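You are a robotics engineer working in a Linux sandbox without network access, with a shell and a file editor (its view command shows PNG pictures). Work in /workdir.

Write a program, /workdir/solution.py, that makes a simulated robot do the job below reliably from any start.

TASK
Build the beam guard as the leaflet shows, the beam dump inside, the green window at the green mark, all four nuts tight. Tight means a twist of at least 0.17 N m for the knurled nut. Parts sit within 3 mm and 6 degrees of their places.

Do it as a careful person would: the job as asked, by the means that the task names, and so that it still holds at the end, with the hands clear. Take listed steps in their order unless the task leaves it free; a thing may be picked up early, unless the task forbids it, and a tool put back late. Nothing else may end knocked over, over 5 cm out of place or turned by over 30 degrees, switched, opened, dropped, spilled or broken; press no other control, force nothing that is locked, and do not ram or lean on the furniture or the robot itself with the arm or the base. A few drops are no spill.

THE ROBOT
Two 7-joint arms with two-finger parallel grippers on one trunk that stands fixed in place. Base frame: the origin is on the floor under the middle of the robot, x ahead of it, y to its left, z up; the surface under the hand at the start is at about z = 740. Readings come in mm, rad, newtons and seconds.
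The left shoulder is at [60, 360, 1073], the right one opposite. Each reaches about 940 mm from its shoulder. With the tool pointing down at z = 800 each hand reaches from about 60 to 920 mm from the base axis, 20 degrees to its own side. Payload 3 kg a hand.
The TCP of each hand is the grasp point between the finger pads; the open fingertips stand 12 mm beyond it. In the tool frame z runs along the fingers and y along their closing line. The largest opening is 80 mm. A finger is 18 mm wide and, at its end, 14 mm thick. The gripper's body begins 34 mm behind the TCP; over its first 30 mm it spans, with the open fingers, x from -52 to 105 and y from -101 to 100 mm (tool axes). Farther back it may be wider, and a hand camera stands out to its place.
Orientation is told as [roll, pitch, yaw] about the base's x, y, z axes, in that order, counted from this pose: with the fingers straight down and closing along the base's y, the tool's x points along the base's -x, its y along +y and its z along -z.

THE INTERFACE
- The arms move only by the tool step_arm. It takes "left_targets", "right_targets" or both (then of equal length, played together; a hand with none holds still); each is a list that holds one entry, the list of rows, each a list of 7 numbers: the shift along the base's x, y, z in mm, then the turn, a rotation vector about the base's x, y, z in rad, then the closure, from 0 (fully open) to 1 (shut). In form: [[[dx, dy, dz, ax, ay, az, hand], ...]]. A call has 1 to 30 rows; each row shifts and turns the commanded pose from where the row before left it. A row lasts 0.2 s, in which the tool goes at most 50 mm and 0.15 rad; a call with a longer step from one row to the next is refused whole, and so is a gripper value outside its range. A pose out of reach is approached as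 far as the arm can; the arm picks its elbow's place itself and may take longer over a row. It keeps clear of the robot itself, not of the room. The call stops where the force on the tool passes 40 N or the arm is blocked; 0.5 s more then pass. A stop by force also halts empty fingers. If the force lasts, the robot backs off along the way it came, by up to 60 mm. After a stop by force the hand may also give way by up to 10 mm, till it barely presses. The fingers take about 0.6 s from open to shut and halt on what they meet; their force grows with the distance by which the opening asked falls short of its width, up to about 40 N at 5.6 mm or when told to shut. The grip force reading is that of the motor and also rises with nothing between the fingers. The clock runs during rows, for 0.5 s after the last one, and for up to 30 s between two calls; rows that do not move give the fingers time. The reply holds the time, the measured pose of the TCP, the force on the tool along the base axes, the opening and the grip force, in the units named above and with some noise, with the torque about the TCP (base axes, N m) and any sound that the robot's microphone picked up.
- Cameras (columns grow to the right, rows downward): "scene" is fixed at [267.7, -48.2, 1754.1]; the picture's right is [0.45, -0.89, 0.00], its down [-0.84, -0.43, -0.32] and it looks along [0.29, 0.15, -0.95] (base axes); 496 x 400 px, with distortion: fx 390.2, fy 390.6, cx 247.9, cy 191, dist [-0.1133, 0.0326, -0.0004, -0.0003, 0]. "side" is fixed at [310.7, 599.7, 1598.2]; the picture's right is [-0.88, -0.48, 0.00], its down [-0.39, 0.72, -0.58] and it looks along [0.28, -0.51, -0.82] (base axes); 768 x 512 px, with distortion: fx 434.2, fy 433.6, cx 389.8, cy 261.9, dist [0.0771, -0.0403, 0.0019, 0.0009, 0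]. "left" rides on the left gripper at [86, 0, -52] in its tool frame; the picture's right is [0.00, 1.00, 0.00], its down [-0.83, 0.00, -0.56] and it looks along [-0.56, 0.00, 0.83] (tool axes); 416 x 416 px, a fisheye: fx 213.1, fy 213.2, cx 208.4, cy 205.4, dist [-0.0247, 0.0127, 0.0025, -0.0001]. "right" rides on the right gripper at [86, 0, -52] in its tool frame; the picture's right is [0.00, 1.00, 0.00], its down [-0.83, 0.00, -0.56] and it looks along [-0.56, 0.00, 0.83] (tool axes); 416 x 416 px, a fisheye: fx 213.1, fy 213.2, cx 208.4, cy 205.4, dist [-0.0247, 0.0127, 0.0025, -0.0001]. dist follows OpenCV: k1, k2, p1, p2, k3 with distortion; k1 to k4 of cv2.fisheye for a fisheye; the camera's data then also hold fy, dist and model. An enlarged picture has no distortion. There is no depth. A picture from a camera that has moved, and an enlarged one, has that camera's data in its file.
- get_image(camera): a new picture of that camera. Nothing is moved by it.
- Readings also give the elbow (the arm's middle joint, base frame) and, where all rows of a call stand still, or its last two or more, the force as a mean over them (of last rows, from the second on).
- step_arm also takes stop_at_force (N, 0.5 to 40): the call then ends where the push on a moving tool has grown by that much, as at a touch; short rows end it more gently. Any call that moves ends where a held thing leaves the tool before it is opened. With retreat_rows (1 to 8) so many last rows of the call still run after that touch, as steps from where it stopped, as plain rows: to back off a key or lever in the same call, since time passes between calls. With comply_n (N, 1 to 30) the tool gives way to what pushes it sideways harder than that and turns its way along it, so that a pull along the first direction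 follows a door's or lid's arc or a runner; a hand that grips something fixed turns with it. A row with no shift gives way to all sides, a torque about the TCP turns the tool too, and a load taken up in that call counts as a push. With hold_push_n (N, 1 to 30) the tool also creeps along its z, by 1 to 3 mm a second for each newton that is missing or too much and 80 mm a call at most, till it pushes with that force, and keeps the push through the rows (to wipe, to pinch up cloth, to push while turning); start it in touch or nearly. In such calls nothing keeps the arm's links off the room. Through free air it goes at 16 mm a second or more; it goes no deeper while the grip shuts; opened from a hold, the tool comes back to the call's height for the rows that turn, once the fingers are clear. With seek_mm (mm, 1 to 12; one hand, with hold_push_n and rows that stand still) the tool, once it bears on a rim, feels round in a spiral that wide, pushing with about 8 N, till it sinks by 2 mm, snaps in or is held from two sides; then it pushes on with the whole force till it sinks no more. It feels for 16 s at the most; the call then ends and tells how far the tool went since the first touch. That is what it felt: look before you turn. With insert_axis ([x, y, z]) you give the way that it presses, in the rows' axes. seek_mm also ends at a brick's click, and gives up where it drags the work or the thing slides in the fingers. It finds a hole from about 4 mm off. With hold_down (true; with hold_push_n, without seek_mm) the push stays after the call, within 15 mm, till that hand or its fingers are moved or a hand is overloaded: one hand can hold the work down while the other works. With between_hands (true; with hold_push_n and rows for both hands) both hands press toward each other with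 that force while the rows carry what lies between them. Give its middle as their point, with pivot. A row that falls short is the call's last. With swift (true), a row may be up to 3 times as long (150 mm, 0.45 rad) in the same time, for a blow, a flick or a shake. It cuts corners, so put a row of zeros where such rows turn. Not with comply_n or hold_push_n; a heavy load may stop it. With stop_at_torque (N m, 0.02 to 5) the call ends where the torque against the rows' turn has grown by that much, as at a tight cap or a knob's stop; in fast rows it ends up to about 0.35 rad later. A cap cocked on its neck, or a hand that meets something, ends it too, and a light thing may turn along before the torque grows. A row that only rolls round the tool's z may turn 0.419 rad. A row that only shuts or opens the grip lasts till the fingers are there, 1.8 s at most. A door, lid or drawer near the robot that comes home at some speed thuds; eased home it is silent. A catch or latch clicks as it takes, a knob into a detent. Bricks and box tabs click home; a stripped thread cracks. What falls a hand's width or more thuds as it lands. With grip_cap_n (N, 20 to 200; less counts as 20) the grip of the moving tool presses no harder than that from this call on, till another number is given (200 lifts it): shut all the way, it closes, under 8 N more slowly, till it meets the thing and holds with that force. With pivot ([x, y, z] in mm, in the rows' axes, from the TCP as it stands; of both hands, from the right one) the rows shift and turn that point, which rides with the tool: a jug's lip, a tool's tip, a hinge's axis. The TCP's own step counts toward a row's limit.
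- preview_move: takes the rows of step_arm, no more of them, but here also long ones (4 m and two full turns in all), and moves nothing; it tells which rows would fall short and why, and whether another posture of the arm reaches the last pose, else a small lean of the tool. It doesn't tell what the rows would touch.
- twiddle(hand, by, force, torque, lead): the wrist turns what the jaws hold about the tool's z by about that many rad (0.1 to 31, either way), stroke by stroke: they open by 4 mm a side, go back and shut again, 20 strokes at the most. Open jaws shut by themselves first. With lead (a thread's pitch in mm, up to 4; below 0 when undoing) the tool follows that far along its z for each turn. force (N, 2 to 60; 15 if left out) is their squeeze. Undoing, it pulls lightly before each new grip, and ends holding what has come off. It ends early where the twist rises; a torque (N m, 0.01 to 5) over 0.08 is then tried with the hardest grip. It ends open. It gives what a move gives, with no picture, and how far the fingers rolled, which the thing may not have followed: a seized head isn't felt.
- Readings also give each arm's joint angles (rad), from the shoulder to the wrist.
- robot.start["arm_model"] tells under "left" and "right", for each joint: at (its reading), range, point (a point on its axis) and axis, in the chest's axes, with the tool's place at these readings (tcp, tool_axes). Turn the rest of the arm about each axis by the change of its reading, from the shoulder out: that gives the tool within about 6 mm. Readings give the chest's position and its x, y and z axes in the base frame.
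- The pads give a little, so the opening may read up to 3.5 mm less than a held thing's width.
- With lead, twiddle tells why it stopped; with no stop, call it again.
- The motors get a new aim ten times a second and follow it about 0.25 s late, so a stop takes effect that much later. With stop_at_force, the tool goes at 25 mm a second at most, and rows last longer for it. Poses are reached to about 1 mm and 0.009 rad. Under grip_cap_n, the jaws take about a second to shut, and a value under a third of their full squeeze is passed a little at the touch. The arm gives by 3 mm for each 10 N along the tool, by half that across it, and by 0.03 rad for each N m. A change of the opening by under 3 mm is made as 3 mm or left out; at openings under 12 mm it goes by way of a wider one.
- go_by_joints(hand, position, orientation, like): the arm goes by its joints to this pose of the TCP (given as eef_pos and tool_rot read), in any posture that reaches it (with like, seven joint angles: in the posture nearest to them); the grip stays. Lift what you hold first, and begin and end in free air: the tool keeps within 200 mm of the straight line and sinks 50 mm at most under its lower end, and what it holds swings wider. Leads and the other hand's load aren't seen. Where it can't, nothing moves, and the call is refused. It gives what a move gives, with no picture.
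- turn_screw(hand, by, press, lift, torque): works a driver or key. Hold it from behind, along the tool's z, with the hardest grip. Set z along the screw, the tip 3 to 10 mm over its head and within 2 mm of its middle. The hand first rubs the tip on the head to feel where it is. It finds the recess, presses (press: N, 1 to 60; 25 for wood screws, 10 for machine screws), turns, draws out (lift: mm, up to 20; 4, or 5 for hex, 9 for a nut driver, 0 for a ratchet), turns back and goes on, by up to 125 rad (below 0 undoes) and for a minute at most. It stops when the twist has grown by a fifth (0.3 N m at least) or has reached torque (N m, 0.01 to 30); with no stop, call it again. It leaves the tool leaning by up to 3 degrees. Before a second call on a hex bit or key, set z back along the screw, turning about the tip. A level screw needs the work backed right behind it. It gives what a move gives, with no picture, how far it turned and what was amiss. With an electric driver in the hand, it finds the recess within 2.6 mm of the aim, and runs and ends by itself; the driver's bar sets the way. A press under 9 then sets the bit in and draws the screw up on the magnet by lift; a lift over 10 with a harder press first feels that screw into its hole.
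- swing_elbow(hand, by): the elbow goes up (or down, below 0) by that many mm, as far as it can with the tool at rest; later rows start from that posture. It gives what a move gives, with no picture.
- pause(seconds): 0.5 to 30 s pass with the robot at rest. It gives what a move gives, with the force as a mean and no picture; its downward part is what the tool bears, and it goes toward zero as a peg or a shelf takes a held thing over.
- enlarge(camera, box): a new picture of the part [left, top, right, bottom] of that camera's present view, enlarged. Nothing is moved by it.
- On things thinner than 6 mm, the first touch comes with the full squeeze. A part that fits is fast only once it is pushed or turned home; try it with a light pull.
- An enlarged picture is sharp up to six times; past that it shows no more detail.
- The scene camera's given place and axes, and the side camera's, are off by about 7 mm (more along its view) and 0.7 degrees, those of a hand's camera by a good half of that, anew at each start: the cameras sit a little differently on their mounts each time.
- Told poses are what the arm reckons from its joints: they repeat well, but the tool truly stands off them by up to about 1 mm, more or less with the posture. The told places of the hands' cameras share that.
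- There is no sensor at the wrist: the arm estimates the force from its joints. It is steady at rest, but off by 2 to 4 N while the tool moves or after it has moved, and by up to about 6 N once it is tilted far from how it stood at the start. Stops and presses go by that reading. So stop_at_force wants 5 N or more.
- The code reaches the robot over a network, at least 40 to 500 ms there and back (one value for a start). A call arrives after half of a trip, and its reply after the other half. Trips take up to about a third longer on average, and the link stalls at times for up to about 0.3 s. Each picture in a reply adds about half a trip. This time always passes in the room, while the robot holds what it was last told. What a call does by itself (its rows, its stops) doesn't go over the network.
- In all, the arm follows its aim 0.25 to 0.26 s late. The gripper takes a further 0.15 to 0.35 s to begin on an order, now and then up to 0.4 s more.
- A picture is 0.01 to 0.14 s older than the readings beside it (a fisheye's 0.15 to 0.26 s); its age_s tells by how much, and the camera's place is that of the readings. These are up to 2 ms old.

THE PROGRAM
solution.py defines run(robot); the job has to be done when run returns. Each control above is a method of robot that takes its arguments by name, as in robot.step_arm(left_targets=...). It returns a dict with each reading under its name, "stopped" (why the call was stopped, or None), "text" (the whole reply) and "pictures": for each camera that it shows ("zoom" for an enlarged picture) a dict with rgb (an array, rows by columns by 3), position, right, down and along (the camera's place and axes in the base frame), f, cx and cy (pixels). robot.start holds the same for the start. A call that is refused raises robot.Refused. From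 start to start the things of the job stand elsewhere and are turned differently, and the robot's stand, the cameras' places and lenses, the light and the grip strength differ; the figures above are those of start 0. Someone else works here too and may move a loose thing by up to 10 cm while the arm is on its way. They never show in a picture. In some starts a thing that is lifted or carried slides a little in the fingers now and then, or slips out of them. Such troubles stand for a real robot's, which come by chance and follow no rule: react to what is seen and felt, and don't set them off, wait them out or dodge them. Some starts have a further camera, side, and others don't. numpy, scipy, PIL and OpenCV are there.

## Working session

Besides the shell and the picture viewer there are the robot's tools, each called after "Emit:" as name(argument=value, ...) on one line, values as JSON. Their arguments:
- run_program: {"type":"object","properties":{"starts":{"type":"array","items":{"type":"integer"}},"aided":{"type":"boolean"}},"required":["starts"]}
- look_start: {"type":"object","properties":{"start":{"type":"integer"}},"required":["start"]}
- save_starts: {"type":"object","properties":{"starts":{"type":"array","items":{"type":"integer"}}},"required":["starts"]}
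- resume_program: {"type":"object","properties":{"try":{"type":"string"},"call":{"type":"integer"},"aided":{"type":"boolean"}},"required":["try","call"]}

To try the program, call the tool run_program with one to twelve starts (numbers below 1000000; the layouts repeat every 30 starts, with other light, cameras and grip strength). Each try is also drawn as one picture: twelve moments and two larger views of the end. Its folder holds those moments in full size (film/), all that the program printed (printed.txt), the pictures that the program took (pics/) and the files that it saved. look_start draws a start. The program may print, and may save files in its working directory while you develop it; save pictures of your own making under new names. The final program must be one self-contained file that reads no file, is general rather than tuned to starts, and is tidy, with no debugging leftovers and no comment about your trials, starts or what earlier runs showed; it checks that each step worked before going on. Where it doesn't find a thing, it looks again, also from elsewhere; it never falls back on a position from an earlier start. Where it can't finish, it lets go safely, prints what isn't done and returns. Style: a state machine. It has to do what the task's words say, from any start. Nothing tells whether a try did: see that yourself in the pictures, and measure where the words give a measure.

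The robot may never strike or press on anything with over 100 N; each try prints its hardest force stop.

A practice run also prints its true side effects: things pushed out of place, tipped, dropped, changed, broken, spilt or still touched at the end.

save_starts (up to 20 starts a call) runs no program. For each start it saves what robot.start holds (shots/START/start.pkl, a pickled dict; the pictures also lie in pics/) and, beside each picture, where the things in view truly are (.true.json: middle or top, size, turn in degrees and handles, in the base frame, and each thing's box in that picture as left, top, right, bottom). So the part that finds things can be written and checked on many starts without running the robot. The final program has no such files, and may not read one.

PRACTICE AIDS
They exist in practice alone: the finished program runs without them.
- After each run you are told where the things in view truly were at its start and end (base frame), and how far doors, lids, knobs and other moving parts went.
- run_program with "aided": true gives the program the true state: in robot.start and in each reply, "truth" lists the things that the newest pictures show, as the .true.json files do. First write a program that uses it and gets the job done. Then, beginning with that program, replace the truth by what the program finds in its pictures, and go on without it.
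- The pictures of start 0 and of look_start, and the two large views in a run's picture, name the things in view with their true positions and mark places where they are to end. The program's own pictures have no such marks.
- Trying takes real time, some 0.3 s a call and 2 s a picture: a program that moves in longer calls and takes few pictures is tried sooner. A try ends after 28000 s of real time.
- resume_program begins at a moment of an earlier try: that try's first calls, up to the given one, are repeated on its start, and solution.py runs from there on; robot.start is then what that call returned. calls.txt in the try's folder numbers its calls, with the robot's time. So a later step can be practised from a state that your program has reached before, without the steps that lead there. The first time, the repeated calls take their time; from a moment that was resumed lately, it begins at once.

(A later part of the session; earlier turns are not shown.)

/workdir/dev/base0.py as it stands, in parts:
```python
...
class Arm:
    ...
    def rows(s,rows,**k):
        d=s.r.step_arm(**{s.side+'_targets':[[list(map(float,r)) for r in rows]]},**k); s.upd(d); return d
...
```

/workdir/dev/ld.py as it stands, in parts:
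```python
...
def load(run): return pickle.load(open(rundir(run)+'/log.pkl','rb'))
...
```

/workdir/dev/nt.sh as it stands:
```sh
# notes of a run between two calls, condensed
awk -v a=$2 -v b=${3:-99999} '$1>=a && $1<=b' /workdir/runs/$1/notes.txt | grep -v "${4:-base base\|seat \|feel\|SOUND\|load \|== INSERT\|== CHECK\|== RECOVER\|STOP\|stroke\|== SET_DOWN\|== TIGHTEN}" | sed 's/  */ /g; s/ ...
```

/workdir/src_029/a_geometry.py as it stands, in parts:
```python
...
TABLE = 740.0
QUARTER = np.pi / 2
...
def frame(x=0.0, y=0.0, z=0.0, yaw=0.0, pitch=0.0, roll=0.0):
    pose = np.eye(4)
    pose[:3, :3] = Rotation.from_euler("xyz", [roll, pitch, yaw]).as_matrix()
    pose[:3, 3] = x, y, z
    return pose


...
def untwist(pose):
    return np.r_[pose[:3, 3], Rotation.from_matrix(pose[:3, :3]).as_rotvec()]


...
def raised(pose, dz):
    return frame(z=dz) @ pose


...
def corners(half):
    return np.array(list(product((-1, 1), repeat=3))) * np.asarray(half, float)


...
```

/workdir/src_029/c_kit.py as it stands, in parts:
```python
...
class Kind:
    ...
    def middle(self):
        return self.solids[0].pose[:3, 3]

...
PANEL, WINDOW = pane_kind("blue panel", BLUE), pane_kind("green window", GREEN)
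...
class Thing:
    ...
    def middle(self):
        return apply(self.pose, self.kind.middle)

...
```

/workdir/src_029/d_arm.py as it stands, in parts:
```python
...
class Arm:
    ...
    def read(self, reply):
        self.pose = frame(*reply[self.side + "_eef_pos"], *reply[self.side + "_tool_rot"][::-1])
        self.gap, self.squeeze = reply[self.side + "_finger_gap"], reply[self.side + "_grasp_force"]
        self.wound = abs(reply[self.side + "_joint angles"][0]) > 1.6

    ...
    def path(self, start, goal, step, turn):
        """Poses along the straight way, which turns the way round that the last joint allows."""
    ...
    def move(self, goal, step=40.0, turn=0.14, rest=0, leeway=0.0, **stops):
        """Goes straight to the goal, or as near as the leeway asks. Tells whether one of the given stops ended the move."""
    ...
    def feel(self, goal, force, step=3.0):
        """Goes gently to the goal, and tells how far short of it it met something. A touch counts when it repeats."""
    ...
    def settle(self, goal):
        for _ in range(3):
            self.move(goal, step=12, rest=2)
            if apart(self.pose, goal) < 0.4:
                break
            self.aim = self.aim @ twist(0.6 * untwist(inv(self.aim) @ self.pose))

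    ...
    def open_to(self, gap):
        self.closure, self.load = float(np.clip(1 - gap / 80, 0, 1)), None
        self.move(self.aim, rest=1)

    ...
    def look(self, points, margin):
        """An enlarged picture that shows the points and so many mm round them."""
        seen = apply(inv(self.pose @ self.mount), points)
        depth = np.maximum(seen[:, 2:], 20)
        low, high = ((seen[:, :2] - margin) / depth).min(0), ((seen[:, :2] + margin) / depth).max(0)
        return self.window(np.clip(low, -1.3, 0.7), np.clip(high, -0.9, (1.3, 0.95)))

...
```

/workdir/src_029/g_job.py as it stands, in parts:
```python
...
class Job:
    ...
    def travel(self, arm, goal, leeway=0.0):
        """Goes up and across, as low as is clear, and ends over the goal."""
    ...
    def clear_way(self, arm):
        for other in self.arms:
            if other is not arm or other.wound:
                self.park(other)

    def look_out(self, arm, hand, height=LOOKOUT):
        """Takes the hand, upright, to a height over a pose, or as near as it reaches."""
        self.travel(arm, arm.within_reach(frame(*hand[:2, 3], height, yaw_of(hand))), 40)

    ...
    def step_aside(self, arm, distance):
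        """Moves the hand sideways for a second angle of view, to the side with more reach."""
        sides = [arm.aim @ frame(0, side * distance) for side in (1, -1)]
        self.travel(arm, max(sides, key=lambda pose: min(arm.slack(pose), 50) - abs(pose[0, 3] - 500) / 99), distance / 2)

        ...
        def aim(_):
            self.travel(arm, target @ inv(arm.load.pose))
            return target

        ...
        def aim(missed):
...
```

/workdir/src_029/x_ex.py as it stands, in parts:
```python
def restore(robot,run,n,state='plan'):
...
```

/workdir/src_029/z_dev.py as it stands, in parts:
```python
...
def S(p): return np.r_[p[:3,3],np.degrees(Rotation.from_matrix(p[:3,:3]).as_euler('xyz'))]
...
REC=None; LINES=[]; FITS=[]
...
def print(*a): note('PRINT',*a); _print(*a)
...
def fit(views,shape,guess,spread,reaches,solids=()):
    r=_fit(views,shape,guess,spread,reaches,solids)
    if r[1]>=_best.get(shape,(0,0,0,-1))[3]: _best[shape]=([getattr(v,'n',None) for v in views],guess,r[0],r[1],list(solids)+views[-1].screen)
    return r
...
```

```bash
cd /workdir; grep -n "slipped" runs/029_start179/notes.txt; W=170 sh dev/nt.sh 029_start179 540 760 | head -50
```

```text
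119:360 719 PRINT INSERT: the green window has slipped out
558 1162 parts roof[523 126 769 0] nut[390 -80 753 0] nut[457 -83 762 0] nut[426 -235 753 0] nut[393 74 754 0] leaf [869. 0. -2.] [890 517 -1]
558 1162 hunt 0.40 0.52 0.32 27s
558 1162 strays green window [483. -252. 808.][3 -7 -49] [500 -241 793][27 4 86] [512 -159 819][-12 10 88]
558 1162 == SEARCH
581 1224 hunt 0.59 21s
581 1224 strays green window [504. -245. 742.][-89 -0 88]
581 1224 PRINT PLAN: no green window is to be had
585 1261 == SURVEY
605 1282 parts ndow[556 -249 850 0] roof[524 126 771 0] nut[457 -83 762 0] nut[390 -80 754 0] nut[394 73 753 0] nut[426 -235 753 0] leaf [869. 0. -2.] [890 517 -1]
605 1282 == PICK green window right [555.81 -248.88 850. 0 -0 91] -> [549 -85 858 0 -0 80] strain 3.9
614 1316 PRINT The green window is not where it was seen.
614 1316 loose ndow 0.18 [552.1 -249.52 848 -0 89]
614 1316 == SEARCH
635 1344 hunt 0.61 21s
635 1344 strays green window [504. -245. 742.][-89 0 88]
635 1344 PRINT PLAN: no green window is to be had
639 1382 == SURVEY
659 1403 parts roof[524 125 769 0] nut[457 -83 762 0] nut[394 73 753 0] nut[390 -80 754 0] nut[426 -235 753 0] leaf [869. 0. -2.] [890 517 -1]
659 1403 hunt 0.72 17s
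659 1403 strays green window [504. -245. 741.][-89 -2 88]
659 1403 == SEARCH
682 1465 hunt 0.58 12s
682 1465 strays green window [506. -245. 743.][-89 0 -2]
682 1465 PRINT PLAN: no green window is to be had
686 1494 == SURVEY
706 1515 parts roof[523 126 769 0] nut[390 -80 754 0] nut[457 -83 762 0] nut[393 73 753 0] nut[426 -235 753 0] leaf [869. 0. -2.] [890 517 -1]
706 1515 hunt 0.70 0.21 23s
706 1515 strays green window [503. -245. 748.][-83 -5 88]
712 1560 PRINT Not done: green window not fitted, roof not fitted, nut not fitted, nut not fitted, nut not fitted, nut not fitted
```

View /workdir/runs/029_start179/film/11_1560s.png

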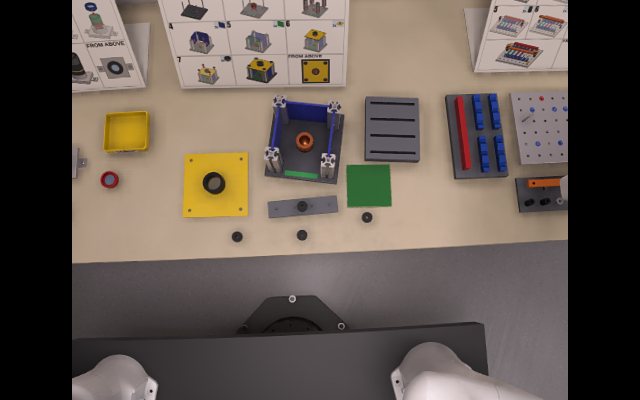

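```bash
cd /workdir; sed -n '575,590p' runs/029_start179/calls.txt | cut -c1-120
cat > src/w_ex.py <<'E'
def truth(robot,tag,name='green'):
    d=REC.get_image(camera='scene')
    for t in d.get('truth',[]):
        if name in str(t.get('name','')): print(tag,{k:v for k,v in t.items() if k not in('name','box','size','handles')})
def experiment(robot):
    j=restore(robot,'029_start179',581); b=j.bench
    th=[t for t in b.loose if t.kind is WINDOW]; print([S(t.pose) for t in th]); truth(robot,'start')
    arm=j.arms[1]; j.clear_way(arm); pane=Thing(WINDOW,frame(504,-245,742.5,np.radians(88),0,-QUARTER)@frame(*-WINDOW.middle))
    def F(): e=REC.log[-1][3]; return np.array(e['right_ft_force']),e['right_finger_gap'],e['right_grasp_force']
    # slide it to the right
    hand=frame(504,-258,TABLE+5+12,np.radians(-2)); j.look_out(arm,hand); arm.open_to(40); j.travel(arm,hand)
    arm.move(raised(hand,12),step=12); print('short',arm.feel(raised(hand,-6),6),arm.pose[2,3],F())
    top=arm.pose[2,3]
    arm.move(raised(arm.aim,-1)); print(F())
    arm.move(frame(0,-45)@arm.aim,step=5,stop_at_force=20); print(F(),S(arm.pose))
    arm.move(raised(arm.aim,30)); j.look_out(arm,arm.aim); arm.open_to(62); truth(robot,'dragged')
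    pane.pose=frame(0,-45)@pane.pose
    v=[arm.look(pane.corners(),30)]; j.step_aside(arm,70); v.append(arm.look(pane.corners(),30))
    pane.pose,s=fit(v,WINDOW.shape,pane.pose,(15,1,15,.001,.2,.001),(20,10,5,3,2,1.2,.8)); print(pane.middle,S(pane.pose),s)
    L=106; H=frame(*pane.middle[:2],TABLE,np.arctan2(pane.pose[1,0],pane.pose[0,0])-QUARTER)@frame(0,-L/2)
    def at(th,al,gap,out=0,press=0): return raised(H@frame(roll=th)@frame(0,L+out,1.3)@frame(roll=-al)@frame(0,-gap/2,12),-press)
    def go(pose,gap): arm.closure=1-gap/80; arm.move(pose,step=3,turn=.04)
    hand=at(0,3.7/62,62,3); j.travel(arm,hand); arm.move(raised(hand,12),step=12); arm.settle(raised(hand,6))
    print('short',arm.feel(raised(hand,-6),5),F())
    go(at(0,3.7/62,62,3,2),62); print('pressed',F(),S(inv(H)@arm.pose))
    go(at(0,3.7/54,54,0,2),54); print('squeezed',F(),S(inv(H)@arm.pose)); arm.look(pane.corners(),10)
    for k,deg in enumerate((8,16,26,38,50,58)):
        g=54-3*((k+2)//2); go(at(np.radians(deg),3.7/g,g,0,2),g); print(deg,F(),S(inv(at(np.radians(deg),3.7/g,g))@arm.pose))
        if k in(1,3,5): REC.get_image(camera='right'); truth(robot,deg)
    for deg,al in ((64,14),(70,28),(77,45),(84,64),(90,85)):
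        go(at(np.radians(deg),np.radians(al),g,0,1.5),g); print(deg,F()); 
        if deg in(70,90): REC.get_image(camera='right'); truth(robot,deg)
    arm.move(raised(arm.aim,10),step=1); arm.move(raised(arm.aim,60)); REC.get_image(camera='right'); truth(robot,'end')
E
sh mk.sh "z_dev.py x_ex.py w_ex.py" 0
```

```text
575 1218.9 s enlarge
576 1219.5 s enlarge
577 1223.5 s step_arm
578 1223.9 s enlarge
579 1224.5 s enlarge
580 1225.2 s enlarge
581 1225.9 s enlarge
582 1252.1 s step_arm
583 1258.2 s step_arm
584 1259.5 s go_by_joints
585 1260.8 s step_arm
586 1264.2 s step_arm
587 1264.7 s enlarge
588 1265.3 s enlarge
589 1265.9 s enlarge
590 1266.5 s enlarge
```

Emit:
resume_program(try="029_start179", call=581, aided=true)

```text
start 179: the program ran to its end; ended at 1313 s after 55 calls; force stops 0; side effects: none; picture: runs/030_start179/film.png
truly, at the start (base frame, mm): guard base middle [611.0, -95.0, 809.0], turned -99.0 degrees; beam dump middle [668.0, 68.0, 758.0], turned 105.0 degrees; guard panel middle [703.0, -315.0, 798.0], turned -94.0 degrees; guard panel middle [577.0, -306.0, 798.0], turned -94.0 degrees; guard panel middle [661.0, -312.0, 798.0], turned -94.0 degrees; laser window middle [619.0, -309.0, 798.0], turned -94.0 degrees; slotted post middle [444.0, -289.0, 795.0], turned -172.0 degrees; slotted post middle [618.0, -419.0, 795.0], turned -30.0 degrees; slotted post middle [449.0, -370.0, 795.0], turned -142.0 degrees; slotted post middle [701.0, 129.0, 795.0], turned 56.0 degrees; guard roof middle [524.0, 126.0, 755.0], turned -1.0 degrees; knurled nut middle [394.0, 73.0, 747.0], turned -168.0 degrees; knurled nut middle [458.0, -83.0, 755.0], turned -113.0 degrees; knurled nut middle [391.0, -80.0, 747.0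], turned 175.0 degrees; knurled nut middle [473.0, -238.0, 747.0], turned 136.0 degrees; end stop middle [617.0, -480.0, 767.0], turned 0.0 degrees
truly, at the end (base frame, mm): guard base middle [611.0, -95.0, 809.0], turned -99.0 degrees; beam dump middle [612.0, -95.0, 766.0], turned 170.0 degrees; guard panel middle [622.0, -34.0, 806.0], turned 170.0 degrees; guard panel middle [602.0, -156.0, 806.0], turned 170.0 degrees; guard panel middle [673.0, -105.0, 806.0], turned -99.0 degrees; laser window middle [504.0, -291.0, 742.0], turned -91.0 degrees; slotted post middle [683.0, -45.0, 804.0], turned 80.0 degrees; slotted post middle [540.0, -146.0, 804.0], turned -99.0 degrees; slotted post middle [662.0, -167.0, 804.0], turned 81.0 degrees; slotted post middle [561.0, -24.0, 804.0], turned 81.0 degrees; guard roof middle [524.0, 126.0, 755.0], turned -1.0 degrees; knurled nut middle [394.0, 73.0, 747.0], turned -168.0 degrees; knurled nut middle [458.0, -83.0, 755.0], turned -113.0 degrees; knurled nut middle [391.0, -80.0, 747.0], turned 175.0 degrees; knurled nut middle [426.0, -235.0, 747.0], turned 148.0 degrees; end stop middle [617.0, -480.0, 767.0], turned 0.0 degrees
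[array([ 452.12, -243.48,  742.49,  -88.98,   -0.34,   88.36])]
short 6.6977953501649825 757.7 (array([-0.4,  1.8, -2.2]), 40.0, 0.1)
(array([0.3, 2.1, 1.1]), 40.0, 0.1)
(array([-0.8,  5. ,  0.4]), 40.1, 0.1) [ 503.4  -302.3   757.7    -0.      0.17   -1.89]
[ 504.   -288.94  740.51] [ 452.02 -287.62  740.52  -89.99    0.     88.55] 0.7415950270221819
short 6.80422164640209 (array([-2.1,  1.4, -0.3]), 62.1, 0.1)
pressed (array([-3.9,  3.4,  5.9]), 61.7, 0.1) [-0.46 79.14 15.6  -3.5   0.17 -0.15]
squeezed (array([-2.1,  2.6,  5.5]), 54.5, 1.8) [ 0.59 80.96 15.7  -3.9   0.    0.25]
8 (array([-2.4,  2.3, -3.5]), 50.6, 0.0) [ 0.16 -0.34 -2.19  0.28 -0.05  0.14]
16 (array([-2.1,  2. , -2.1]), 50.6, 0.0) [ 0.26 -0.35 -2.36  0.13  0.11  0.23]
26 (array([-1.6,  2.8, -1.7]), 47.5, 0.0) [ 0.62 -0.86 -1.88 -0.1   0.09 -0.08]
38 (array([-1.1,  3.1, -2.1]), 47.5, 0.0) [ 0.23 -1.71 -1.75 -0.01 -0.26  0.13]
50 (array([-1.4,  5.5, -3.1]), 44.6, 0.2) [ 0.16 -2.01 -2.07 -0.08 -0.19  0.14]
58 (array([-0.2,  3.9, -0.1]), 44.6, 0.0) [-0.36 -2.7  -1.42  0.23 -0.01  0.14]
64 (array([-0.8,  4.8, -2.6]), 44.6, 0.2)
70 (array([-1.2,  3.5, -2.3]), 44.6, 0.1)
77 (array([ 1.2,  4.9, -1.7]), 44.6, 0.0)
84 (array([-1.6,  5.7, -2.8]), 44.6, 0.0)
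90 (array([-1.6,  3.6, -3.1]), 44.6, 0.1)
```

```bash
cd /workdir; ls runs/030_start179/pics | tail -30; python3 - <<'E'
import pickle,cv2,numpy as np
L=pickle.load(open('runs/030_start179/log.pkl','rb'))
ims=[]
for tag,name,k,e in L:
    if 'truth' in e and not ims: print(str(e['truth'])[:600])
    for c,p in e['pictures'].items():
        if c in('right','zoom') and name!='step_arm': ims.append(cv2.resize(cv2.imdecode(p['rgb'],1)[...,::-1],(330,330)))
print(len(ims))
while len(ims)%5: ims.append(ims[0]*0)
cv2.imwrite('tmp/a.png',np.vstack([np.hstack(ims[i:i+5]) for i in range(0,len(ims),5)]))
E
```

```text
650_zoom.json
650_zoom.png
652_zoom.json
652_zoom.png
663_zoom.json
663_zoom.png
666_right.json
666_right.png
667_scene.json
667_scene.png
670_right.json
670_right.png
671_scene.json
671_scene.png
674_right.json
674_right.png
675_scene.json
675_scene.png
678_right.json
678_right.png
679_scene.json
679_scene.png
683_right.json
683_right.png
684_scene.json
684_scene.png
687_right.json
687_right.png
688_scene.json
688_scene.png
[{'name': 'guard base', 'centre': [611.0, -95.0, 809.0], 'size': [176.0, 176.0, 139.0], 'yaw': -99.0, 'tilt': 0, 'foot_top_z': [740.0, 879.0]}, {'name': 'beam dump', 'centre': [612.0, -95.0, 766.0], 'size': [40.0, 40.0, 36.0], 'yaw': 170.0, 'tilt': 0, 'foot_top_z': [748.0, 784.0]}, {'name': 'guard panel', 'centre': [622.0, -34.0, 806.0], 'size': [106.0, 5.0, 104.0], 'yaw': 170.0, 'tilt': 0, 'foot_top_z': [754.0, 858.0]}, {'name': 'guard panel', 'centre': [602.0, -156.0, 806.0], 'size': [106.0, 5.0, 104.0], 'yaw': 170.0, 'tilt': 0, 'foot_top_z': [754.0, 858.0]}, {'name': 'guard panel', 'centre'
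[{'name': 'guard base', 'centre': [611.0, -95.0, 809.0], 'size': [176.0, 176.0, 139.0], 'yaw': -99.0, 'tilt': 0, 'foot_top_z': [740.0, 879.0]}, {'name': 'beam dump', 'centre': [612.0, -95.0, 766.0], 'size': [40.0, 40.0, 36.0], 'yaw': 170.0, 'tilt': 0, 'foot_top_z': [748.0, 784.0]}, {'name': 'guard panel', 'centre': [622.0, -34.0, 806.0], 'size': [106.0, 5.0, 104.0], 'yaw': 170.0, 'tilt': 0, 'foot_top_z': [754.0, 858.0]}, {'name': 'guard panel', 'centre': [602.0, -156.0, 806.0], 'size': [106.0, 5.0, 104.0], 'yaw': 170.0, 'tilt': 0, 'foot_top_z': [754.0, 858.0]}, {'name': 'guard panel', 'centre'
[{'name': 'guard base', 'centre': [611.0, -95.0, 809.0], 'size': [176.0, 176.0, 139.0], 'yaw': -99.0, 'tilt': 0, 'foot_top_z': [740.0, 879.0]}, {'name': 'beam dump', 'centre': [612.0, -95.0, 766.0], 'size': [40.0, 40.0, 36.0], 'yaw': 170.0, 'tilt': 0, 'foot_top_z': [748.0, 784.0]}, {'name': 'guard panel', 'centre': [622.0, -34.0, 806.0], 'size': [106.0, 5.0, 104.0], 'yaw': 170.0, 'tilt': 0, 'foot_top_z': [754.0, 858.0]}, {'name': 'guard panel', 'centre': [602.0, -156.0, 806.0], 'size': [106.0, 5.0, 104.0], 'yaw': 170.0, 'tilt': 0, 'foot_top_z': [754.0, 858.0]}, {'name': 'guard panel', 'centre'
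[{'name': 'guard base', 'centre': [611.0, -95.0, 809.0], 'size': [176.0, 176.0, 139.0], 'yaw': -99.0, 'tilt': 0, 'foot_top_z': [740.0, 879.0]}, {'name': 'beam dump', 'centre': [612.0, -95.0, 766.0], 'size': [40.0, 40.0, 36.0], 'yaw': 170.0, 'tilt': 0, 'foot_top_z': [748.0, 784.0]}, {'name': 'guard panel', 'centre': [622.0, -34.0, 806.0], 'size': [106.0, 5.0, 104.0], 'yaw': 170.0, 'tilt': 0, 'foot_top_z': [754.0, 858.0]}, {'name': 'guard panel', 'centre': [602.0, -156.0, 806.0], 'size': [106.0, 5.0, 104.0], 'yaw': 170.0, 'tilt': 0, 'foot_top_z': [754.0, 858.0]}, {'name': 'guard panel', 'centre'
[{'name': 'guard base', 'centre': [611.0, -95.0, 809.0], 'size': [176.0, 176.0, 139.0], 'yaw': -99.0, 'tilt': 0, 'foot_top_z': [740.0, 879.0]}, {'name': 'beam dump', 'centre': [612.0, -95.0, 766.0], 'size': [40.0, 40.0, 36.0], 'yaw': 170.0, 'tilt': 0, 'foot_top_z': [748.0, 784.0]}, {'name': 'guard panel', 'centre': [622.0, -34.0, 806.0], 'size': [106.0, 5.0, 104.0], 'yaw': 170.0, 'tilt': 0, 'foot_top_z': [754.0, 858.0]}, {'name': 'guard panel', 'centre': [602.0, -156.0, 806.0], 'size': [106.0, 5.0, 104.0], 'yaw': 170.0, 'tilt': 0, 'foot_top_z': [754.0, 858.0]}, {'name': 'guard panel', 'centre'
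[{'name': 'guard base', 'centre': [611.0, -95.0, 809.0], 'size': [176.0, 176.0, 139.0], 'yaw': -99.0, 'tilt': 0, 'foot_top_z': [740.0, 879.0]}, {'name': 'beam dump', 'centre': [612.0, -95.0, 766.0], 'size': [40.0, 40.0, 36.0], 'yaw': 170.0, 'tilt': 0, 'foot_top_z': [748.0, 784.0]}, {'name': 'guard panel', 'centre': [622.0, -34.0, 806.0], 'size': [106.0, 5.0, 104.0], 'yaw': 170.0, 'tilt': 0, 'foot_top_z': [754.0, 858.0]}, {'name': 'guard panel', 'centre': [602.0, -156.0, 806.0], 'size': [106.0, 5.0, 104.0], 'yaw': 170.0, 'tilt': 0, 'foot_top_z': [754.0, 858.0]}, {'name': 'guard panel', 'centre'
[{'name': 'guard base', 'centre': [611.0, -95.0, 809.0], 'size': [176.0, 176.0, 139.0], 'yaw': -99.0, 'tilt': 0, 'foot_top_z': [740.0, 879.0]}, {'name': 'beam dump', 'centre': [612.0, -95.0, 766.0], 'size': [40.0, 40.0, 36.0], 'yaw': 170.0, 'tilt': 0, 'foot_top_z': [748.0, 784.0]}, {'name': 'guard panel', 'centre': [622.0, -34.0, 806.0], 'size': [106.0, 5.0, 104.0], 'yaw': 170.0, 'tilt': 0, 'foot_top_z': [754.0, 858.0]}, {'name': 'guard panel', 'centre': [602.0, -156.0, 806.0], 'size': [106.0, 5.0, 104.0], 'yaw': 170.0, 'tilt': 0, 'foot_top_z': [754.0, 858.0]}, {'name': 'guard panel', 'centre'
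[{'name': 'guard base', 'centre': [611.0, -95.0, 809.0], 'size': [176.0, 176.0, 139.0], 'yaw': -99.0, 'tilt': 0, 'foot_top_z': [740.0, 879.0]}, {'name': 'beam dump', 'centre': [612.0, -95.0, 766.0], 'size': [40.0, 40.0, 36.0], 'yaw': 170.0, 'tilt': 0, 'foot_top_z': [748.0, 784.0]}, {'name': 'guard panel', 'centre': [622.0, -34.0, 806.0], 'size': [106.0, 5.0, 104.0], 'yaw': 170.0, 'tilt': 0, 'foot_top_z': [754.0, 858.0]}, {'name': 'guard panel', 'centre': [602.0, -156.0, 806.0], 'size': [106.0, 5.0, 104.0], 'yaw': 170.0, 'tilt': 0, 'foot_top_z': [754.0, 858.0]}, {'name': 'guard panel', 'centre'
[{'name': 'guard base', 'centre': [611.0, -95.0, 809.0], 'size': [176.0, 176.0, 139.0], 'yaw': -99.0, 'tilt': 0, 'foot_top_z': [740.0, 879.0]}, {'name': 'beam dump', 'centre': [612.0, -95.0, 766.0], 'size': [40.0, 40.0, 36.0], 'yaw': 170.0, 'tilt': 0, 'foot_top_z': [748.0, 784.0]}, {'name': 'guard panel', 'centre': [622.0, -34.0, 806.0], 'size': [106.0, 5.0, 104.0], 'yaw': 170.0, 'tilt': 0, 'foot_top_z': [754.0, 858.0]}, {'name': 'guard panel', 'centre': [602.0, -156.0, 806.0], 'size': [106.0, 5.0, 104.0], 'yaw': 170.0, 'tilt': 0, 'foot_top_z': [754.0, 858.0]}, {'name': 'guard panel', 'centre'
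[{'name': 'guard base', 'centre': [611.0, -95.0, 809.0], 'size': [176.0, 176.0, 139.0], 'yaw': -99.0, 'tilt': 0, 'foot_top_z': [740.0, 879.0]}, {'name': 'beam dump', 'centre': [612.0, -95.0, 766.0], 'size': [40.0, 40.0, 36.0], 'yaw': 170.0, 'tilt': 0, 'foot_top_z': [748.0, 784.0]}, {'name': 'guard panel', 'centre': [622.0, -34.0, 806.0], 'size': [106.0, 5.0, 104.0], 'yaw': 170.0, 'tilt': 0, 'foot_top_z': [754.0, 858.0]}, {'name': 'guard panel', 'centre': [602.0, -156.0, 806.0], 'size': [106.0, 5.0, 104.0], 'yaw': 170.0, 'tilt': 0, 'foot_top_z': [754.0, 858.0]}, {'name': 'guard panel', 'centre'
[{'name': 'guard base', 'centre': [611.0, -95.0, 809.0], 'size': [176.0, 176.0, 139.0], 'yaw': -99.0, 'tilt': 0, 'foot_top_z': [740.0, 879.0]}, {'name': 'beam dump', 'centre': [612.0, -95.0, 766.0], 'size': [40.0, 40.0, 36.0], 'yaw': 170.0, 'tilt': 0, 'foot_top_z': [748.0, 784.0]}, {'name': 'guard panel', 'centre': [622.0, -34.0, 806.0], 'size': [106.0, 5.0, 104.0], 'yaw': 170.0, 'tilt': 0, 'foot_top_z': [754.0, 858.0]}, {'name': 'guard panel', 'centre': [602.0, -156.0, 806.0], 'size': [106.0, 5.0, 104.0], 'yaw': 170.0, 'tilt': 0, 'foot_top_z': [754.0, 858.0]}, {'name': 'guard panel', 'centre'
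[{'name': 'guard base', 'centre': [611.0, -95.0, 809.0], 'size': [176.0, 176.0, 139.0], 'yaw': -99.0, 'tilt': 0, 'foot_top_z': [740.0, 879.0]}, {'name': 'beam dump', 'centre': [612.0, -95.0, 766.0], 'size': [40.0, 40.0, 36.0], 'yaw': 170.0, 'tilt': 0, 'foot_top_z': [748.0, 784.0]}, {'name': 'guard panel', 'centre': [622.0, -34.0, 806.0], 'size': [106.0, 5.0, 104.0], 'yaw': 170.0, 'tilt': 0, 'foot_top_z': [754.0, 858.0]}, {'name': 'guard panel', 'centre': [602.0, -156.0, 806.0], 'size': [106.0, 5.0, 104.0], 'yaw': 170.0, 'tilt': 0, 'foot_top_z': [754.0, 858.0]}, {'name': 'guard panel', 'centre'
[{'name': 'guard base', 'centre': [611.0, -95.0, 809.0], 'size': [176.0, 176.0, 139.0], 'yaw': -99.0, 'tilt': 0, 'foot_top_z': [740.0, 879.0]}, {'name': 'beam dump', 'centre': [612.0, -95.0, 766.0], 'size': [40.0, 40.0, 36.0], 'yaw': 170.0, 'tilt': 0, 'foot_top_z': [748.0, 784.0]}, {'name': 'guard panel', 'centre': [622.0, -34.0, 806.0], 'size': [106.0, 5.0, 104.0], 'yaw': 170.0, 'tilt': 0, 'foot_top_z': [754.0, 858.0]}, {'name': 'guard panel', 'centre': [602.0, -156.0, 806.0], 'size': [106.0, 5.0, 104.0], 'yaw': 170.0, 'tilt': 0, 'foot_top_z': [754.0, 858.0]}, {'name': 'guard panel', 'centre'
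[{'name': 'guard base', 'centre': [611.0, -95.0, 809.0], 'size': [176.0, 176.0, 139.0], 'yaw': -99.0, 'tilt': 0, 'foot_top_z': [740.0, 879.0]}, {'name': 'beam dump', 'centre': [612.0, -95.0, 766.0], 'size': [40.0, 40.0, 36.0], 'yaw': 170.0, 'tilt': 0, 'foot_top_z': [748.0, 784.0]}, {'name': 'guard panel', 'centre': [622.0, -34.0, 806.0], 'size': [106.0, 5.0, 104.0], 'yaw': 170.0, 'tilt': 0, 'foot_top_z': [754.0, 858.0]}, {'name': 'guard panel', 'centre': [602.0, -156.0, 806.0], 'size': [106.0, 5.0, 104.0], 'yaw': 170.0, 'tilt': 0, 'foot_top_z': [754.0, 858.0]}, {'name': 'guard panel', 'centre'
[{'name': 'guard base', 'centre': [611.0, -95.0, 809.0], 'size': [176.0, 176.0, 139.0], 'yaw': -99.0, 'tilt': 0, 'foot_top_z': [740.0, 879.0]}, {'name': 'beam dump', 'centre': [612.0, -95.0, 766.0], 'size': [40.0, 40.0, 36.0], 'yaw': 170.0, 'tilt': 0, 'foot_top_z': [748.0, 784.0]}, {'name': 'guard panel', 'centre': [622.0, -34.0, 806.0], 'size': [106.0, 5.0, 104.0], 'yaw': 170.0, 'tilt': 0, 'foot_top_z': [754.0, 858.0]}, {'name': 'guard panel', 'centre': [602.0, -156.0, 806.0], 'size': [106.0, 5.0, 104.0], 'yaw': 170.0, 'tilt': 0, 'foot_top_z': [754.0, 858.0]}, {'name': 'guard panel', 'centre'
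[{'name': 'guard base', 'centre': [611.0, -95.0, 809.0], 'size': [176.0, 176.0, 139.0], 'yaw': -99.0, 'tilt': 0, 'foot_top_z': [740.0, 879.0]}, {'name': 'beam dump', 'centre': [612.0, -95.0, 766.0], 'size': [40.0, 40.0, 36.0], 'yaw': 170.0, 'tilt': 0, 'foot_top_z': [748.0, 784.0]}, {'name': 'guard panel', 'centre': [622.0, -34.0, 806.0], 'size': [106.0, 5.0, 104.0], 'yaw': 170.0, 'tilt': 0, 'foot_top_z': [754.0, 858.0]}, {'name': 'guard panel', 'centre': [602.0, -156.0, 806.0], 'size': [106.0, 5.0, 104.0], 'yaw': 170.0, 'tilt': 0, 'foot_top_z': [754.0, 858.0]}, {'name': 'guard panel', 'centre'
9
```

View /workdir/tmp/a.png

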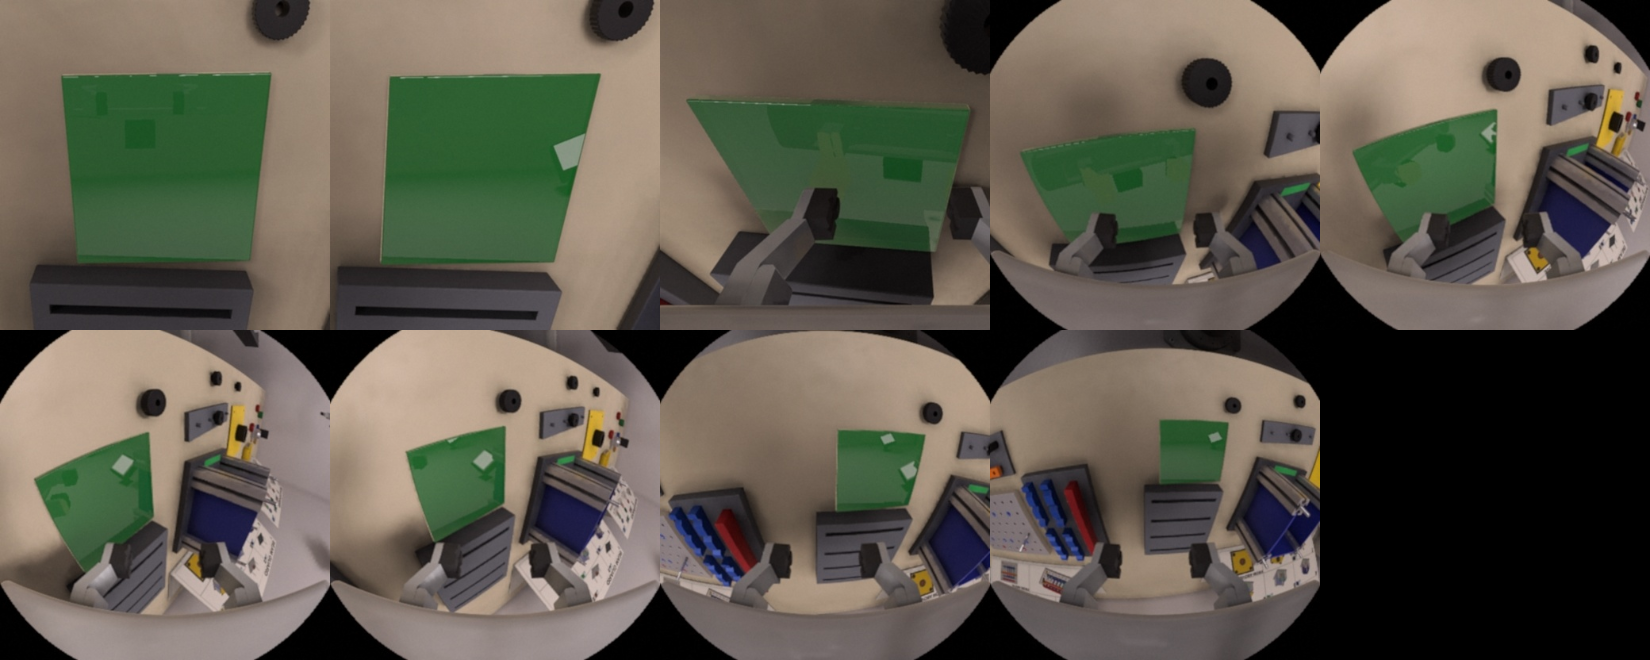

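```bash
cd /workdir; cat > src/w_ex.py <<'E'
def truth(tag):
    for t in REC.get_image(camera='scene').get('truth',[]):
        if 'window' in t['name']: print(tag,t['centre'],t['yaw'],t['tilt']); return t
def follow(arm,poses,gaps):
    ps=[arm.aim,*poses]; rows=[[*(b-a)[:3,3].tolist(),*untwist(b@inv(a))[3:].tolist(),float(1-g/80)] for a,b,g in zip(ps,ps[1:],gaps)]
    e=REC.step_arm(right_targets=[rows]); arm.read(e); arm.aim=poses[-1]; arm.closure=rows[-1][6]
def experiment(robot):
    j=restore(robot,'029_start179',581); b=j.bench
    arm=j.arms[1]; j.clear_way(arm); pane=Thing(WINDOW,frame(504,-245,742.5,np.radians(88),0,-QUARTER)@frame(*-WINDOW.middle))
    def F(): e=REC.log[-1][3]; return np.array(e['right_ft_force']),e['right_finger_gap'],e['right_grasp_force']
    hand=frame(504,-258,TABLE+5+12,np.radians(-2)); j.look_out(arm,hand); arm.open_to(40); j.travel(arm,hand)
    arm.move(raised(hand,12),step=12); arm.feel(raised(hand,-6),6)
    arm.move(raised(arm.aim,-1)); arm.move(frame(-8,-45)@arm.aim,step=5,stop_at_force=20)
    arm.move(raised(arm.aim,30)); pane.pose=frame(-8,-45)@pane.pose
    for tip,press,push,close in ((1.5,3,6,12),(2.2,3,6,12),(1.0,5,8,9),(1.5,3,0,15),(1.5,3,10,0)):
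        j.look_out(arm,frame(*pane.middle)); arm.open_to(80); t=truth('before')
        if t: pane.pose=frame(*(np.array(t['centre'])-pane.middle)[:2])@pane.pose
        v=[arm.look(pane.corners(),30)]; j.step_aside(arm,70); v.append(arm.look(pane.corners(),30))
        pane.pose,s=fit(v,WINDOW.shape,pane.pose,(15,.3,15,.001,.2,.001),(20,10,5,3,2,1.2,.8)); print(pane.middle,s)
        L=106; H=frame(*pane.middle[:2],TABLE+.6,np.arctan2(pane.pose[1,0],pane.pose[0,0])-QUARTER)@frame(0,-L/2)
        def at(th,gap,out=0,press=0): return raised(H@frame(0,out)@frame(roll=th)@frame(0,L,tip)@frame(roll=-(5-tip)/gap)@frame(0,-gap/2,12),-press)
        hand=at(0,80,3); j.travel(arm,hand); arm.move(raised(hand,12),step=12); arm.settle(raised(hand,6)); arm.move(at(0,80,3,press),step=2); print('pressed',F(),S(inv(H)@arm.pose))
        follow(arm,[at(0,80-t*4,3-4*t,press) for t in (.25,.5,.75,1,1)],[76]*5); print('squeezed',F())
        T=np.linspace(0,1,16)[1:]
        follow(arm,[at(.25*t,76-close*t,-1-push*t,press) for t in T],[76-close*min(1,t+.1) for t in T]); print('lifted',F()); truth((tip,press,push,close)); arm.look(pane.corners(),10)
        follow(arm,[at(.25*t,76-close,-1-push,press*t) for t in T[::-2]],[76-close]*8)
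        arm.move(raised(arm.aim,30))
E
sh mk.sh "z_dev.py x_ex.py w_ex.py" 0
```

```text
(no output)
```

Emit:
resume_program(try="029_start179", call=581, aided=true)

```text
start 179: the program ran to its end; ended at 1394 s after 96 calls; force stops 0; side effects: none; picture: runs/031_start179/film.png
truly, at the start (base frame, mm): guard base middle [611.0, -95.0, 809.0], turned -99.0 degrees; beam dump middle [668.0, 68.0, 758.0], turned 105.0 degrees; guard panel middle [703.0, -315.0, 798.0], turned -94.0 degrees; guard panel middle [577.0, -306.0, 798.0], turned -94.0 degrees; guard panel middle [661.0, -312.0, 798.0], turned -94.0 degrees; laser window middle [619.0, -309.0, 798.0], turned -94.0 degrees; slotted post middle [444.0, -289.0, 795.0], turned -172.0 degrees; slotted post middle [618.0, -419.0, 795.0], turned -30.0 degrees; slotted post middle [449.0, -370.0, 795.0], turned -142.0 degrees; slotted post middle [701.0, 129.0, 795.0], turned 56.0 degrees; guard roof middle [524.0, 126.0, 755.0], turned -1.0 degrees; knurled nut middle [394.0, 73.0, 747.0], turned -168.0 degrees; knurled nut middle [458.0, -83.0, 755.0], turned -113.0 degrees; knurled nut middle [391.0, -80.0, 747.0], turned 175.0 degrees; knurled nut middle [473.0, -238.0, 747.0], turned 136.0 degrees; end stop middle [617.0, -480.0, 767.0], turned 0.0 degrees
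truly, at the end (base frame, mm): guard base middle [611.0, -95.0, 809.0], turned -99.0 degrees; beam dump middle [612.0, -95.0, 766.0], turned 170.0 degrees; guard panel middle [622.0, -34.0, 806.0], turned 170.0 degrees; guard panel middle [602.0, -156.0, 806.0], turned 170.0 degrees; guard panel middle [673.0, -105.0, 806.0], turned -99.0 degrees; laser window middle [498.0, -322.0, 742.0], turned -91.0 degrees; slotted post middle [683.0, -45.0, 804.0], turned 80.0 degrees; slotted post middle [540.0, -146.0, 804.0], turned -100.0 degrees; slotted post middle [662.0, -167.0, 804.0], turned 81.0 degrees; slotted post middle [561.0, -24.0, 804.0], turned 81.0 degrees; guard roof middle [524.0, 126.0, 755.0], turned -1.0 degrees; knurled nut middle [394.0, 73.0, 747.0], turned -168.0 degrees; knurled nut middle [458.0, -83.0, 755.0], turned -113.0 degrees; knurled nut middle [391.0, -80.0, 747.0], turned 175.0 degrees; knurled nut middle [426.0, -235.0, 747.0], turned 148.0 degrees; panel rack middle [640.0, -311.0, 753.0], turned -94.0 degrees
before [497.0, -284.0, 742.0] -92.0 90
[ 497.48 -283.64  742.19] 0.780830241566051
pressed (array([-3.4,  0. ,  7. ]), 79.9, 0.0) [ 0.13 69.75 14.8  -2.81 -0.11 -0.27]
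squeezed (array([-3.8,  5.2, 10.1]), 77.0, 2.4)
lifted (array([-1.3,  3. , -1.8]), 63.0, 0.0)
(1.5, 3, 6, 12) [497.0, -293.0, 742.0] -91.0 90
before [497.0, -293.0, 742.0] -91.0 90
[ 497.31 -292.74  741.97] 0.678950428553175
pressed (array([-4.6,  3.6,  9.1]), 79.9, 0.1) [-0.06 69.25 15.1  -2.29  0.11 -0.07]
squeezed (array([-1.6,  6.2,  9.2]), 77.6, 3.1)
lifted (array([-3.3,  3.6, -2.5]), 64.4, 0.0)
(2.2, 3, 6, 12) [497.0, -299.0, 742.0] -91.0 90
before [497.0, -299.0, 742.0] -91.0 90
[ 497.4  -298.88  741.73] 0.7278607258839267
pressed (array([-4.8,  0.7, 12.8]), 79.9, 0.1) [-0.16 69.78 14.8  -2.81  0.11  0.02]
squeezed (array([-5.8,  6.7, 24.3]), 77.2, 3.1)
lifted (array([ 0.4,  7.2, 11. ]), 74.3, 14.0)
(1.0, 5, 8, 9) [499.0, -306.0, 753.0] -91.0 90
before [497.0, -309.0, 742.0] -91.0 90
[ 497.89 -308.86  741.53] 0.8214285714285714
pressed (array([-2.8,  2.5,  6.9]), 79.9, 0.1) [ 0.61 69.87 15.   -2.92 -0.11 -0.13]
squeezed (array([-2.2,  6.5,  9.4]), 76.9, 1.7)
lifted (array([-0.2,  2.3, -1.8]), 61.4, 0.1)
(1.5, 3, 0, 15) [498.0, -310.0, 742.0] -91.0 90
before [497.0, -309.0, 742.0] -91.0 90
[ 497.68 -309.1   741.38] 0.684464985563878
pressed (array([-5.1,  1.9,  9.9]), 79.9, 0.0) [ 0.23 69.81 15.1  -2.81 -0.11 -0.03]
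squeezed (array([-2.1,  5.4, 10.4]), 77.2, 3.9)
lifted (array([-0.8,  2. , -0.8]), 76.0, 0.0)
(1.5, 3, 10, 0) [498.0, -321.0, 742.0] -91.0 90
```

```bash
cd /workdir; python3 - <<'E'
s=open('src/w_ex.py').read()
i=s.index("    for tip,press,push,close")
s=s[:i]+'''    j.look_out(arm,frame(*pane.middle)); arm.open_to(80); t=truth('before')
    pane.pose=frame(*(np.array(t['centre'])-pane.middle)[:2])@pane.pose
    v=[arm.look(pane.corners(),30)]; j.step_aside(arm,70); v.append(arm.look(pane.corners(),30))
    pane.pose,s=fit(v,WINDOW.shape,pane.pose,(15,.3,15,.001,.2,.001),(20,10,5,3,2,1.2,.8)); print(pane.middle,s)
    L=106; H=frame(*pane.middle[:2],TABLE+.6,np.arctan2(pane.pose[1,0],pane.pose[0,0])-QUARTER)@frame(0,-L/2); tip=1.0
    def at(th,gap,out=0,press=0,al=None): return raised(H@frame(0,out)@frame(roll=th)@frame(0,L,tip)@frame(roll=-((5-tip)/gap if al is None else al))@frame(0,-gap/2,12),-press)
    def pic(tag): print(tag,F(),S(inv(H)@arm.pose@frame(0,arm.gap/2,-12))[1:4]); truth(tag); REC.get_image(camera='right')
    hand=at(0,80,3); j.travel(arm,hand); arm.move(raised(hand,12),step=12); arm.settle(raised(hand,6)); arm.move(at(0,80,3,4.5),step=2); print('pressed',F())
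    follow(arm,[at(0,80-t*6,3-4*t,4.5) for t in (.25,.5,.75,1,1,1)],[72]*6); print('squeezed',F())
    T=np.linspace(0,1,21)[1:]
    follow(arm,[at(.96*t,74-24*t,-1,4.5) for t in T],[72-24*t for t in T]); pic('rolled')
    T=np.linspace(0,1,13)[1:]
    follow(arm,[at(.96+.3*t,50-10*t,-1,4.5-2.5*t,.08+.35*t) for t in T],[48-8*t for t in T]); pic('72')
    follow(arm,[at(1.26+.4*t,40-10*t,-1,2,.43+.7*t) for t in T],[40-10*t for t in T]); pic('95')
    arm.move(raised(arm.aim,4),step=2); pic('off')
    hand=H@frame(0,-3.5,L-6); arm.move(hand,step=4,turn=.06); pic('caged'); arm.open_to(0); pic('shut'); arm.open_to(18); arm.move(raised(arm.aim,40),step=5); pic('left')
'''
open('src/w_ex.py','w').write(s)
E
sh mk.sh "z_dev.py x_ex.py w_ex.py" 0
cat > dev/mo.py <<'E'
import pickle,cv2,numpy as np,sys
L=pickle.load(open(f'/workdir/runs/{sys.argv[1]}/log.pkl','rb')); cams=sys.argv[2].split(','); n=int(sys.argv[3]) if len(sys.argv)>3 else 4
ims=[cv2.resize(cv2.imdecode(p['rgb'],1)[...,::-1],(340,340)) for tag,name,k,e in L for c,p in e['pictures'].items() if c in cams and name!='step_arm']
ims=ims[-3*n:]
while len(ims)%n: ims.append(ims[0]*0)
cv2.imwrite('/workdir/tmp/a.png',np.vstack([np.hstack(ims[i:i+n]) for i in range(0,len(ims),n)]))
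E
```

```text
(no output)
```

Emit:
resume_program(try="029_start179", call=581, aided=true)

```text
start 179: the program ran to its end; ended at 1301 s after 45 calls; force stops 0; side effects: none; picture: runs/032_start179/film.png
truly, at the start (base frame, mm): guard base middle [611.0, -95.0, 809.0], turned -99.0 degrees; beam dump middle [668.0, 68.0, 758.0], turned 105.0 degrees; guard panel middle [703.0, -315.0, 798.0], turned -94.0 degrees; guard panel middle [577.0, -306.0, 798.0], turned -94.0 degrees; guard panel middle [661.0, -312.0, 798.0], turned -94.0 degrees; laser window middle [619.0, -309.0, 798.0], turned -94.0 degrees; slotted post middle [444.0, -289.0, 795.0], turned -172.0 degrees; slotted post middle [618.0, -419.0, 795.0], turned -30.0 degrees; slotted post middle [449.0, -370.0, 795.0], turned -142.0 degrees; slotted post middle [701.0, 129.0, 795.0], turned 56.0 degrees; guard roof middle [524.0, 126.0, 755.0], turned -1.0 degrees; knurled nut middle [394.0, 73.0, 747.0], turned -168.0 degrees; knurled nut middle [458.0, -83.0, 755.0], turned -113.0 degrees; knurled nut middle [391.0, -80.0, 747.0], turned 175.0 degrees; knurled nut middle [473.0, -238.0, 747.0], turned 136.0 degrees; end stop middle [617.0, -480.0, 767.0], turned 0.0 degrees
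truly, at the end (base frame, mm): guard base middle [611.0, -95.0, 809.0], turned -99.0 degrees; beam dump middle [612.0, -95.0, 766.0], turned 170.0 degrees; guard panel middle [622.0, -34.0, 806.0], turned 170.0 degrees; guard panel middle [602.0, -156.0, 806.0], turned 170.0 degrees; guard panel middle [673.0, -105.0, 806.0], turned -99.0 degrees; laser window middle [495.0, -321.0, 742.0], turned -91.0 degrees; slotted post middle [683.0, -45.0, 804.0], turned 80.0 degrees; slotted post middle [540.0, -146.0, 804.0], turned -100.0 degrees; slotted post middle [662.0, -167.0, 804.0], turned 81.0 degrees; slotted post middle [561.0, -24.0, 804.0], turned 81.0 degrees; guard roof middle [524.0, 126.0, 755.0], turned -1.0 degrees; knurled nut middle [394.0, 73.0, 747.0], turned -168.0 degrees; knurled nut middle [458.0, -83.0, 755.0], turned -113.0 degrees; knurled nut middle [391.0, -80.0, 747.0], turned 175.0 degrees; knurled nut middle [426.0, -235.0, 747.0], turned 148.0 degrees; panel rack middle [640.0, -311.0, 753.0], turned -94.0 degrees
before [496.0, -289.0, 742.0] -92.0 90
[ 496.35 -287.87  742.37] 0.5633843073479108
pressed (array([-5.5, -1.2, 10.8]), 79.9, 0.0)
squeezed (array([-5.2,  4.1, 20.6]), 76.0, 9.4)
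rolled (array([-1. ,  6.6, 13.1]), 55.4, 16.7) [60.96 84.46 49.27]
rolled [497.0, -313.0, 783.0] -91.0 90
72 (array([-2.1,  5.3, -2.7]), 41.8, 0.2) [30.78 95.19 47.73]
72 [495.0, -321.0, 742.0] -91.0 90
95 (array([-1.3,  4.1, -2.2]), 31.7, 0.0) [-10.64  99.4   30.48]
95 [495.0, -321.0, 742.0] -91.0 90
off (array([-0.8,  3.2, -2.7]), 31.7, 0.0) [-10.43 103.3   30.48]
off [495.0, -321.0, 742.0] -91.0 90
caged (array([-1.2,  0.7, -2. ]), 31.7, 0.0) [11.86 88.57 -0.11]
caged [495.0, -321.0, 742.0] -91.0 90
shut (array([-1.2,  1. , -1.6]), 0.0, 18.8) [-3.86 88.5   0.  ]
shut [495.0, -321.0, 742.0] -91.0 90
left (array([-0.2,  3.1, -1.9]), 18.0, 0.0) [  6.13 128.3    0.  ]
left [495.0, -321.0, 742.0] -91.0 90
```

```bash
cd /workdir; python3 - <<'E'
s=open('src/w_ex.py').read()
i=s.index("    T=np.linspace(0,1,21)")
s=s[:i]+'''    def leg(a,b,n,tag):
        K=[np.array(a)+(np.array(b)-a)*t for t in np.linspace(0,1,n+1)[1:]]
        follow(arm,[at(np.radians(th),g,-1,p,np.radians(th-ph)) for th,ph,g,ask,p in K],[k[3] for k in K]); pic(tag)
    keys=[(0,-3,76,71,4.5),(30,26,62,56,4.5),(55,50,44,38,4.5),(68,60,29,23,4.5),(78,63,17,12,4.5),(100,58,15,15,3.5)]
    for a,b,n in zip(keys,keys[1:],(11,10,8,8,10)): leg(a,b,n,b[0])
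    arm.move(raised(arm.aim,5),step=2); pic('off')
    B=arm.aim@frame(0,-7.5,-12); B0=H@frame(0,-20,L-14); B1=H@frame(0,-14,L-18)
    P=arm.path(B,B0,3,.07)[1:]; G=np.minimum(np.linspace(15,45,len(P)),28)
    follow(arm,[p@frame(0,g/2,12) for p,g in zip(P,G)],np.minimum(G+3,28)); pic('upright')
    hand=H@frame(0,-3.5,L-6); arm.move(hand,step=4,turn=.06); pic('caged'); arm.open_to(0); pic('shut'); arm.open_to(18); arm.move(raised(arm.aim,40),step=5); pic('left')
'''
s=s.replace("print(tag,F(),S(inv(H)@arm.pose@frame(0,arm.gap/2,-12))[1:4]); truth(tag)","truth(f'{tag} {F()} {S(inv(H)@arm.pose@frame(0,arm.gap/2,-12))[1:4]}')").replace("return np.array(e['right_ft_force']),","return np.array(e['right_ft_force']).tolist(),")
open('src/w_ex.py','w').write(s)
E
sh mk.sh "z_dev.py x_ex.py w_ex.py" 0
```

```text
(no output)
```

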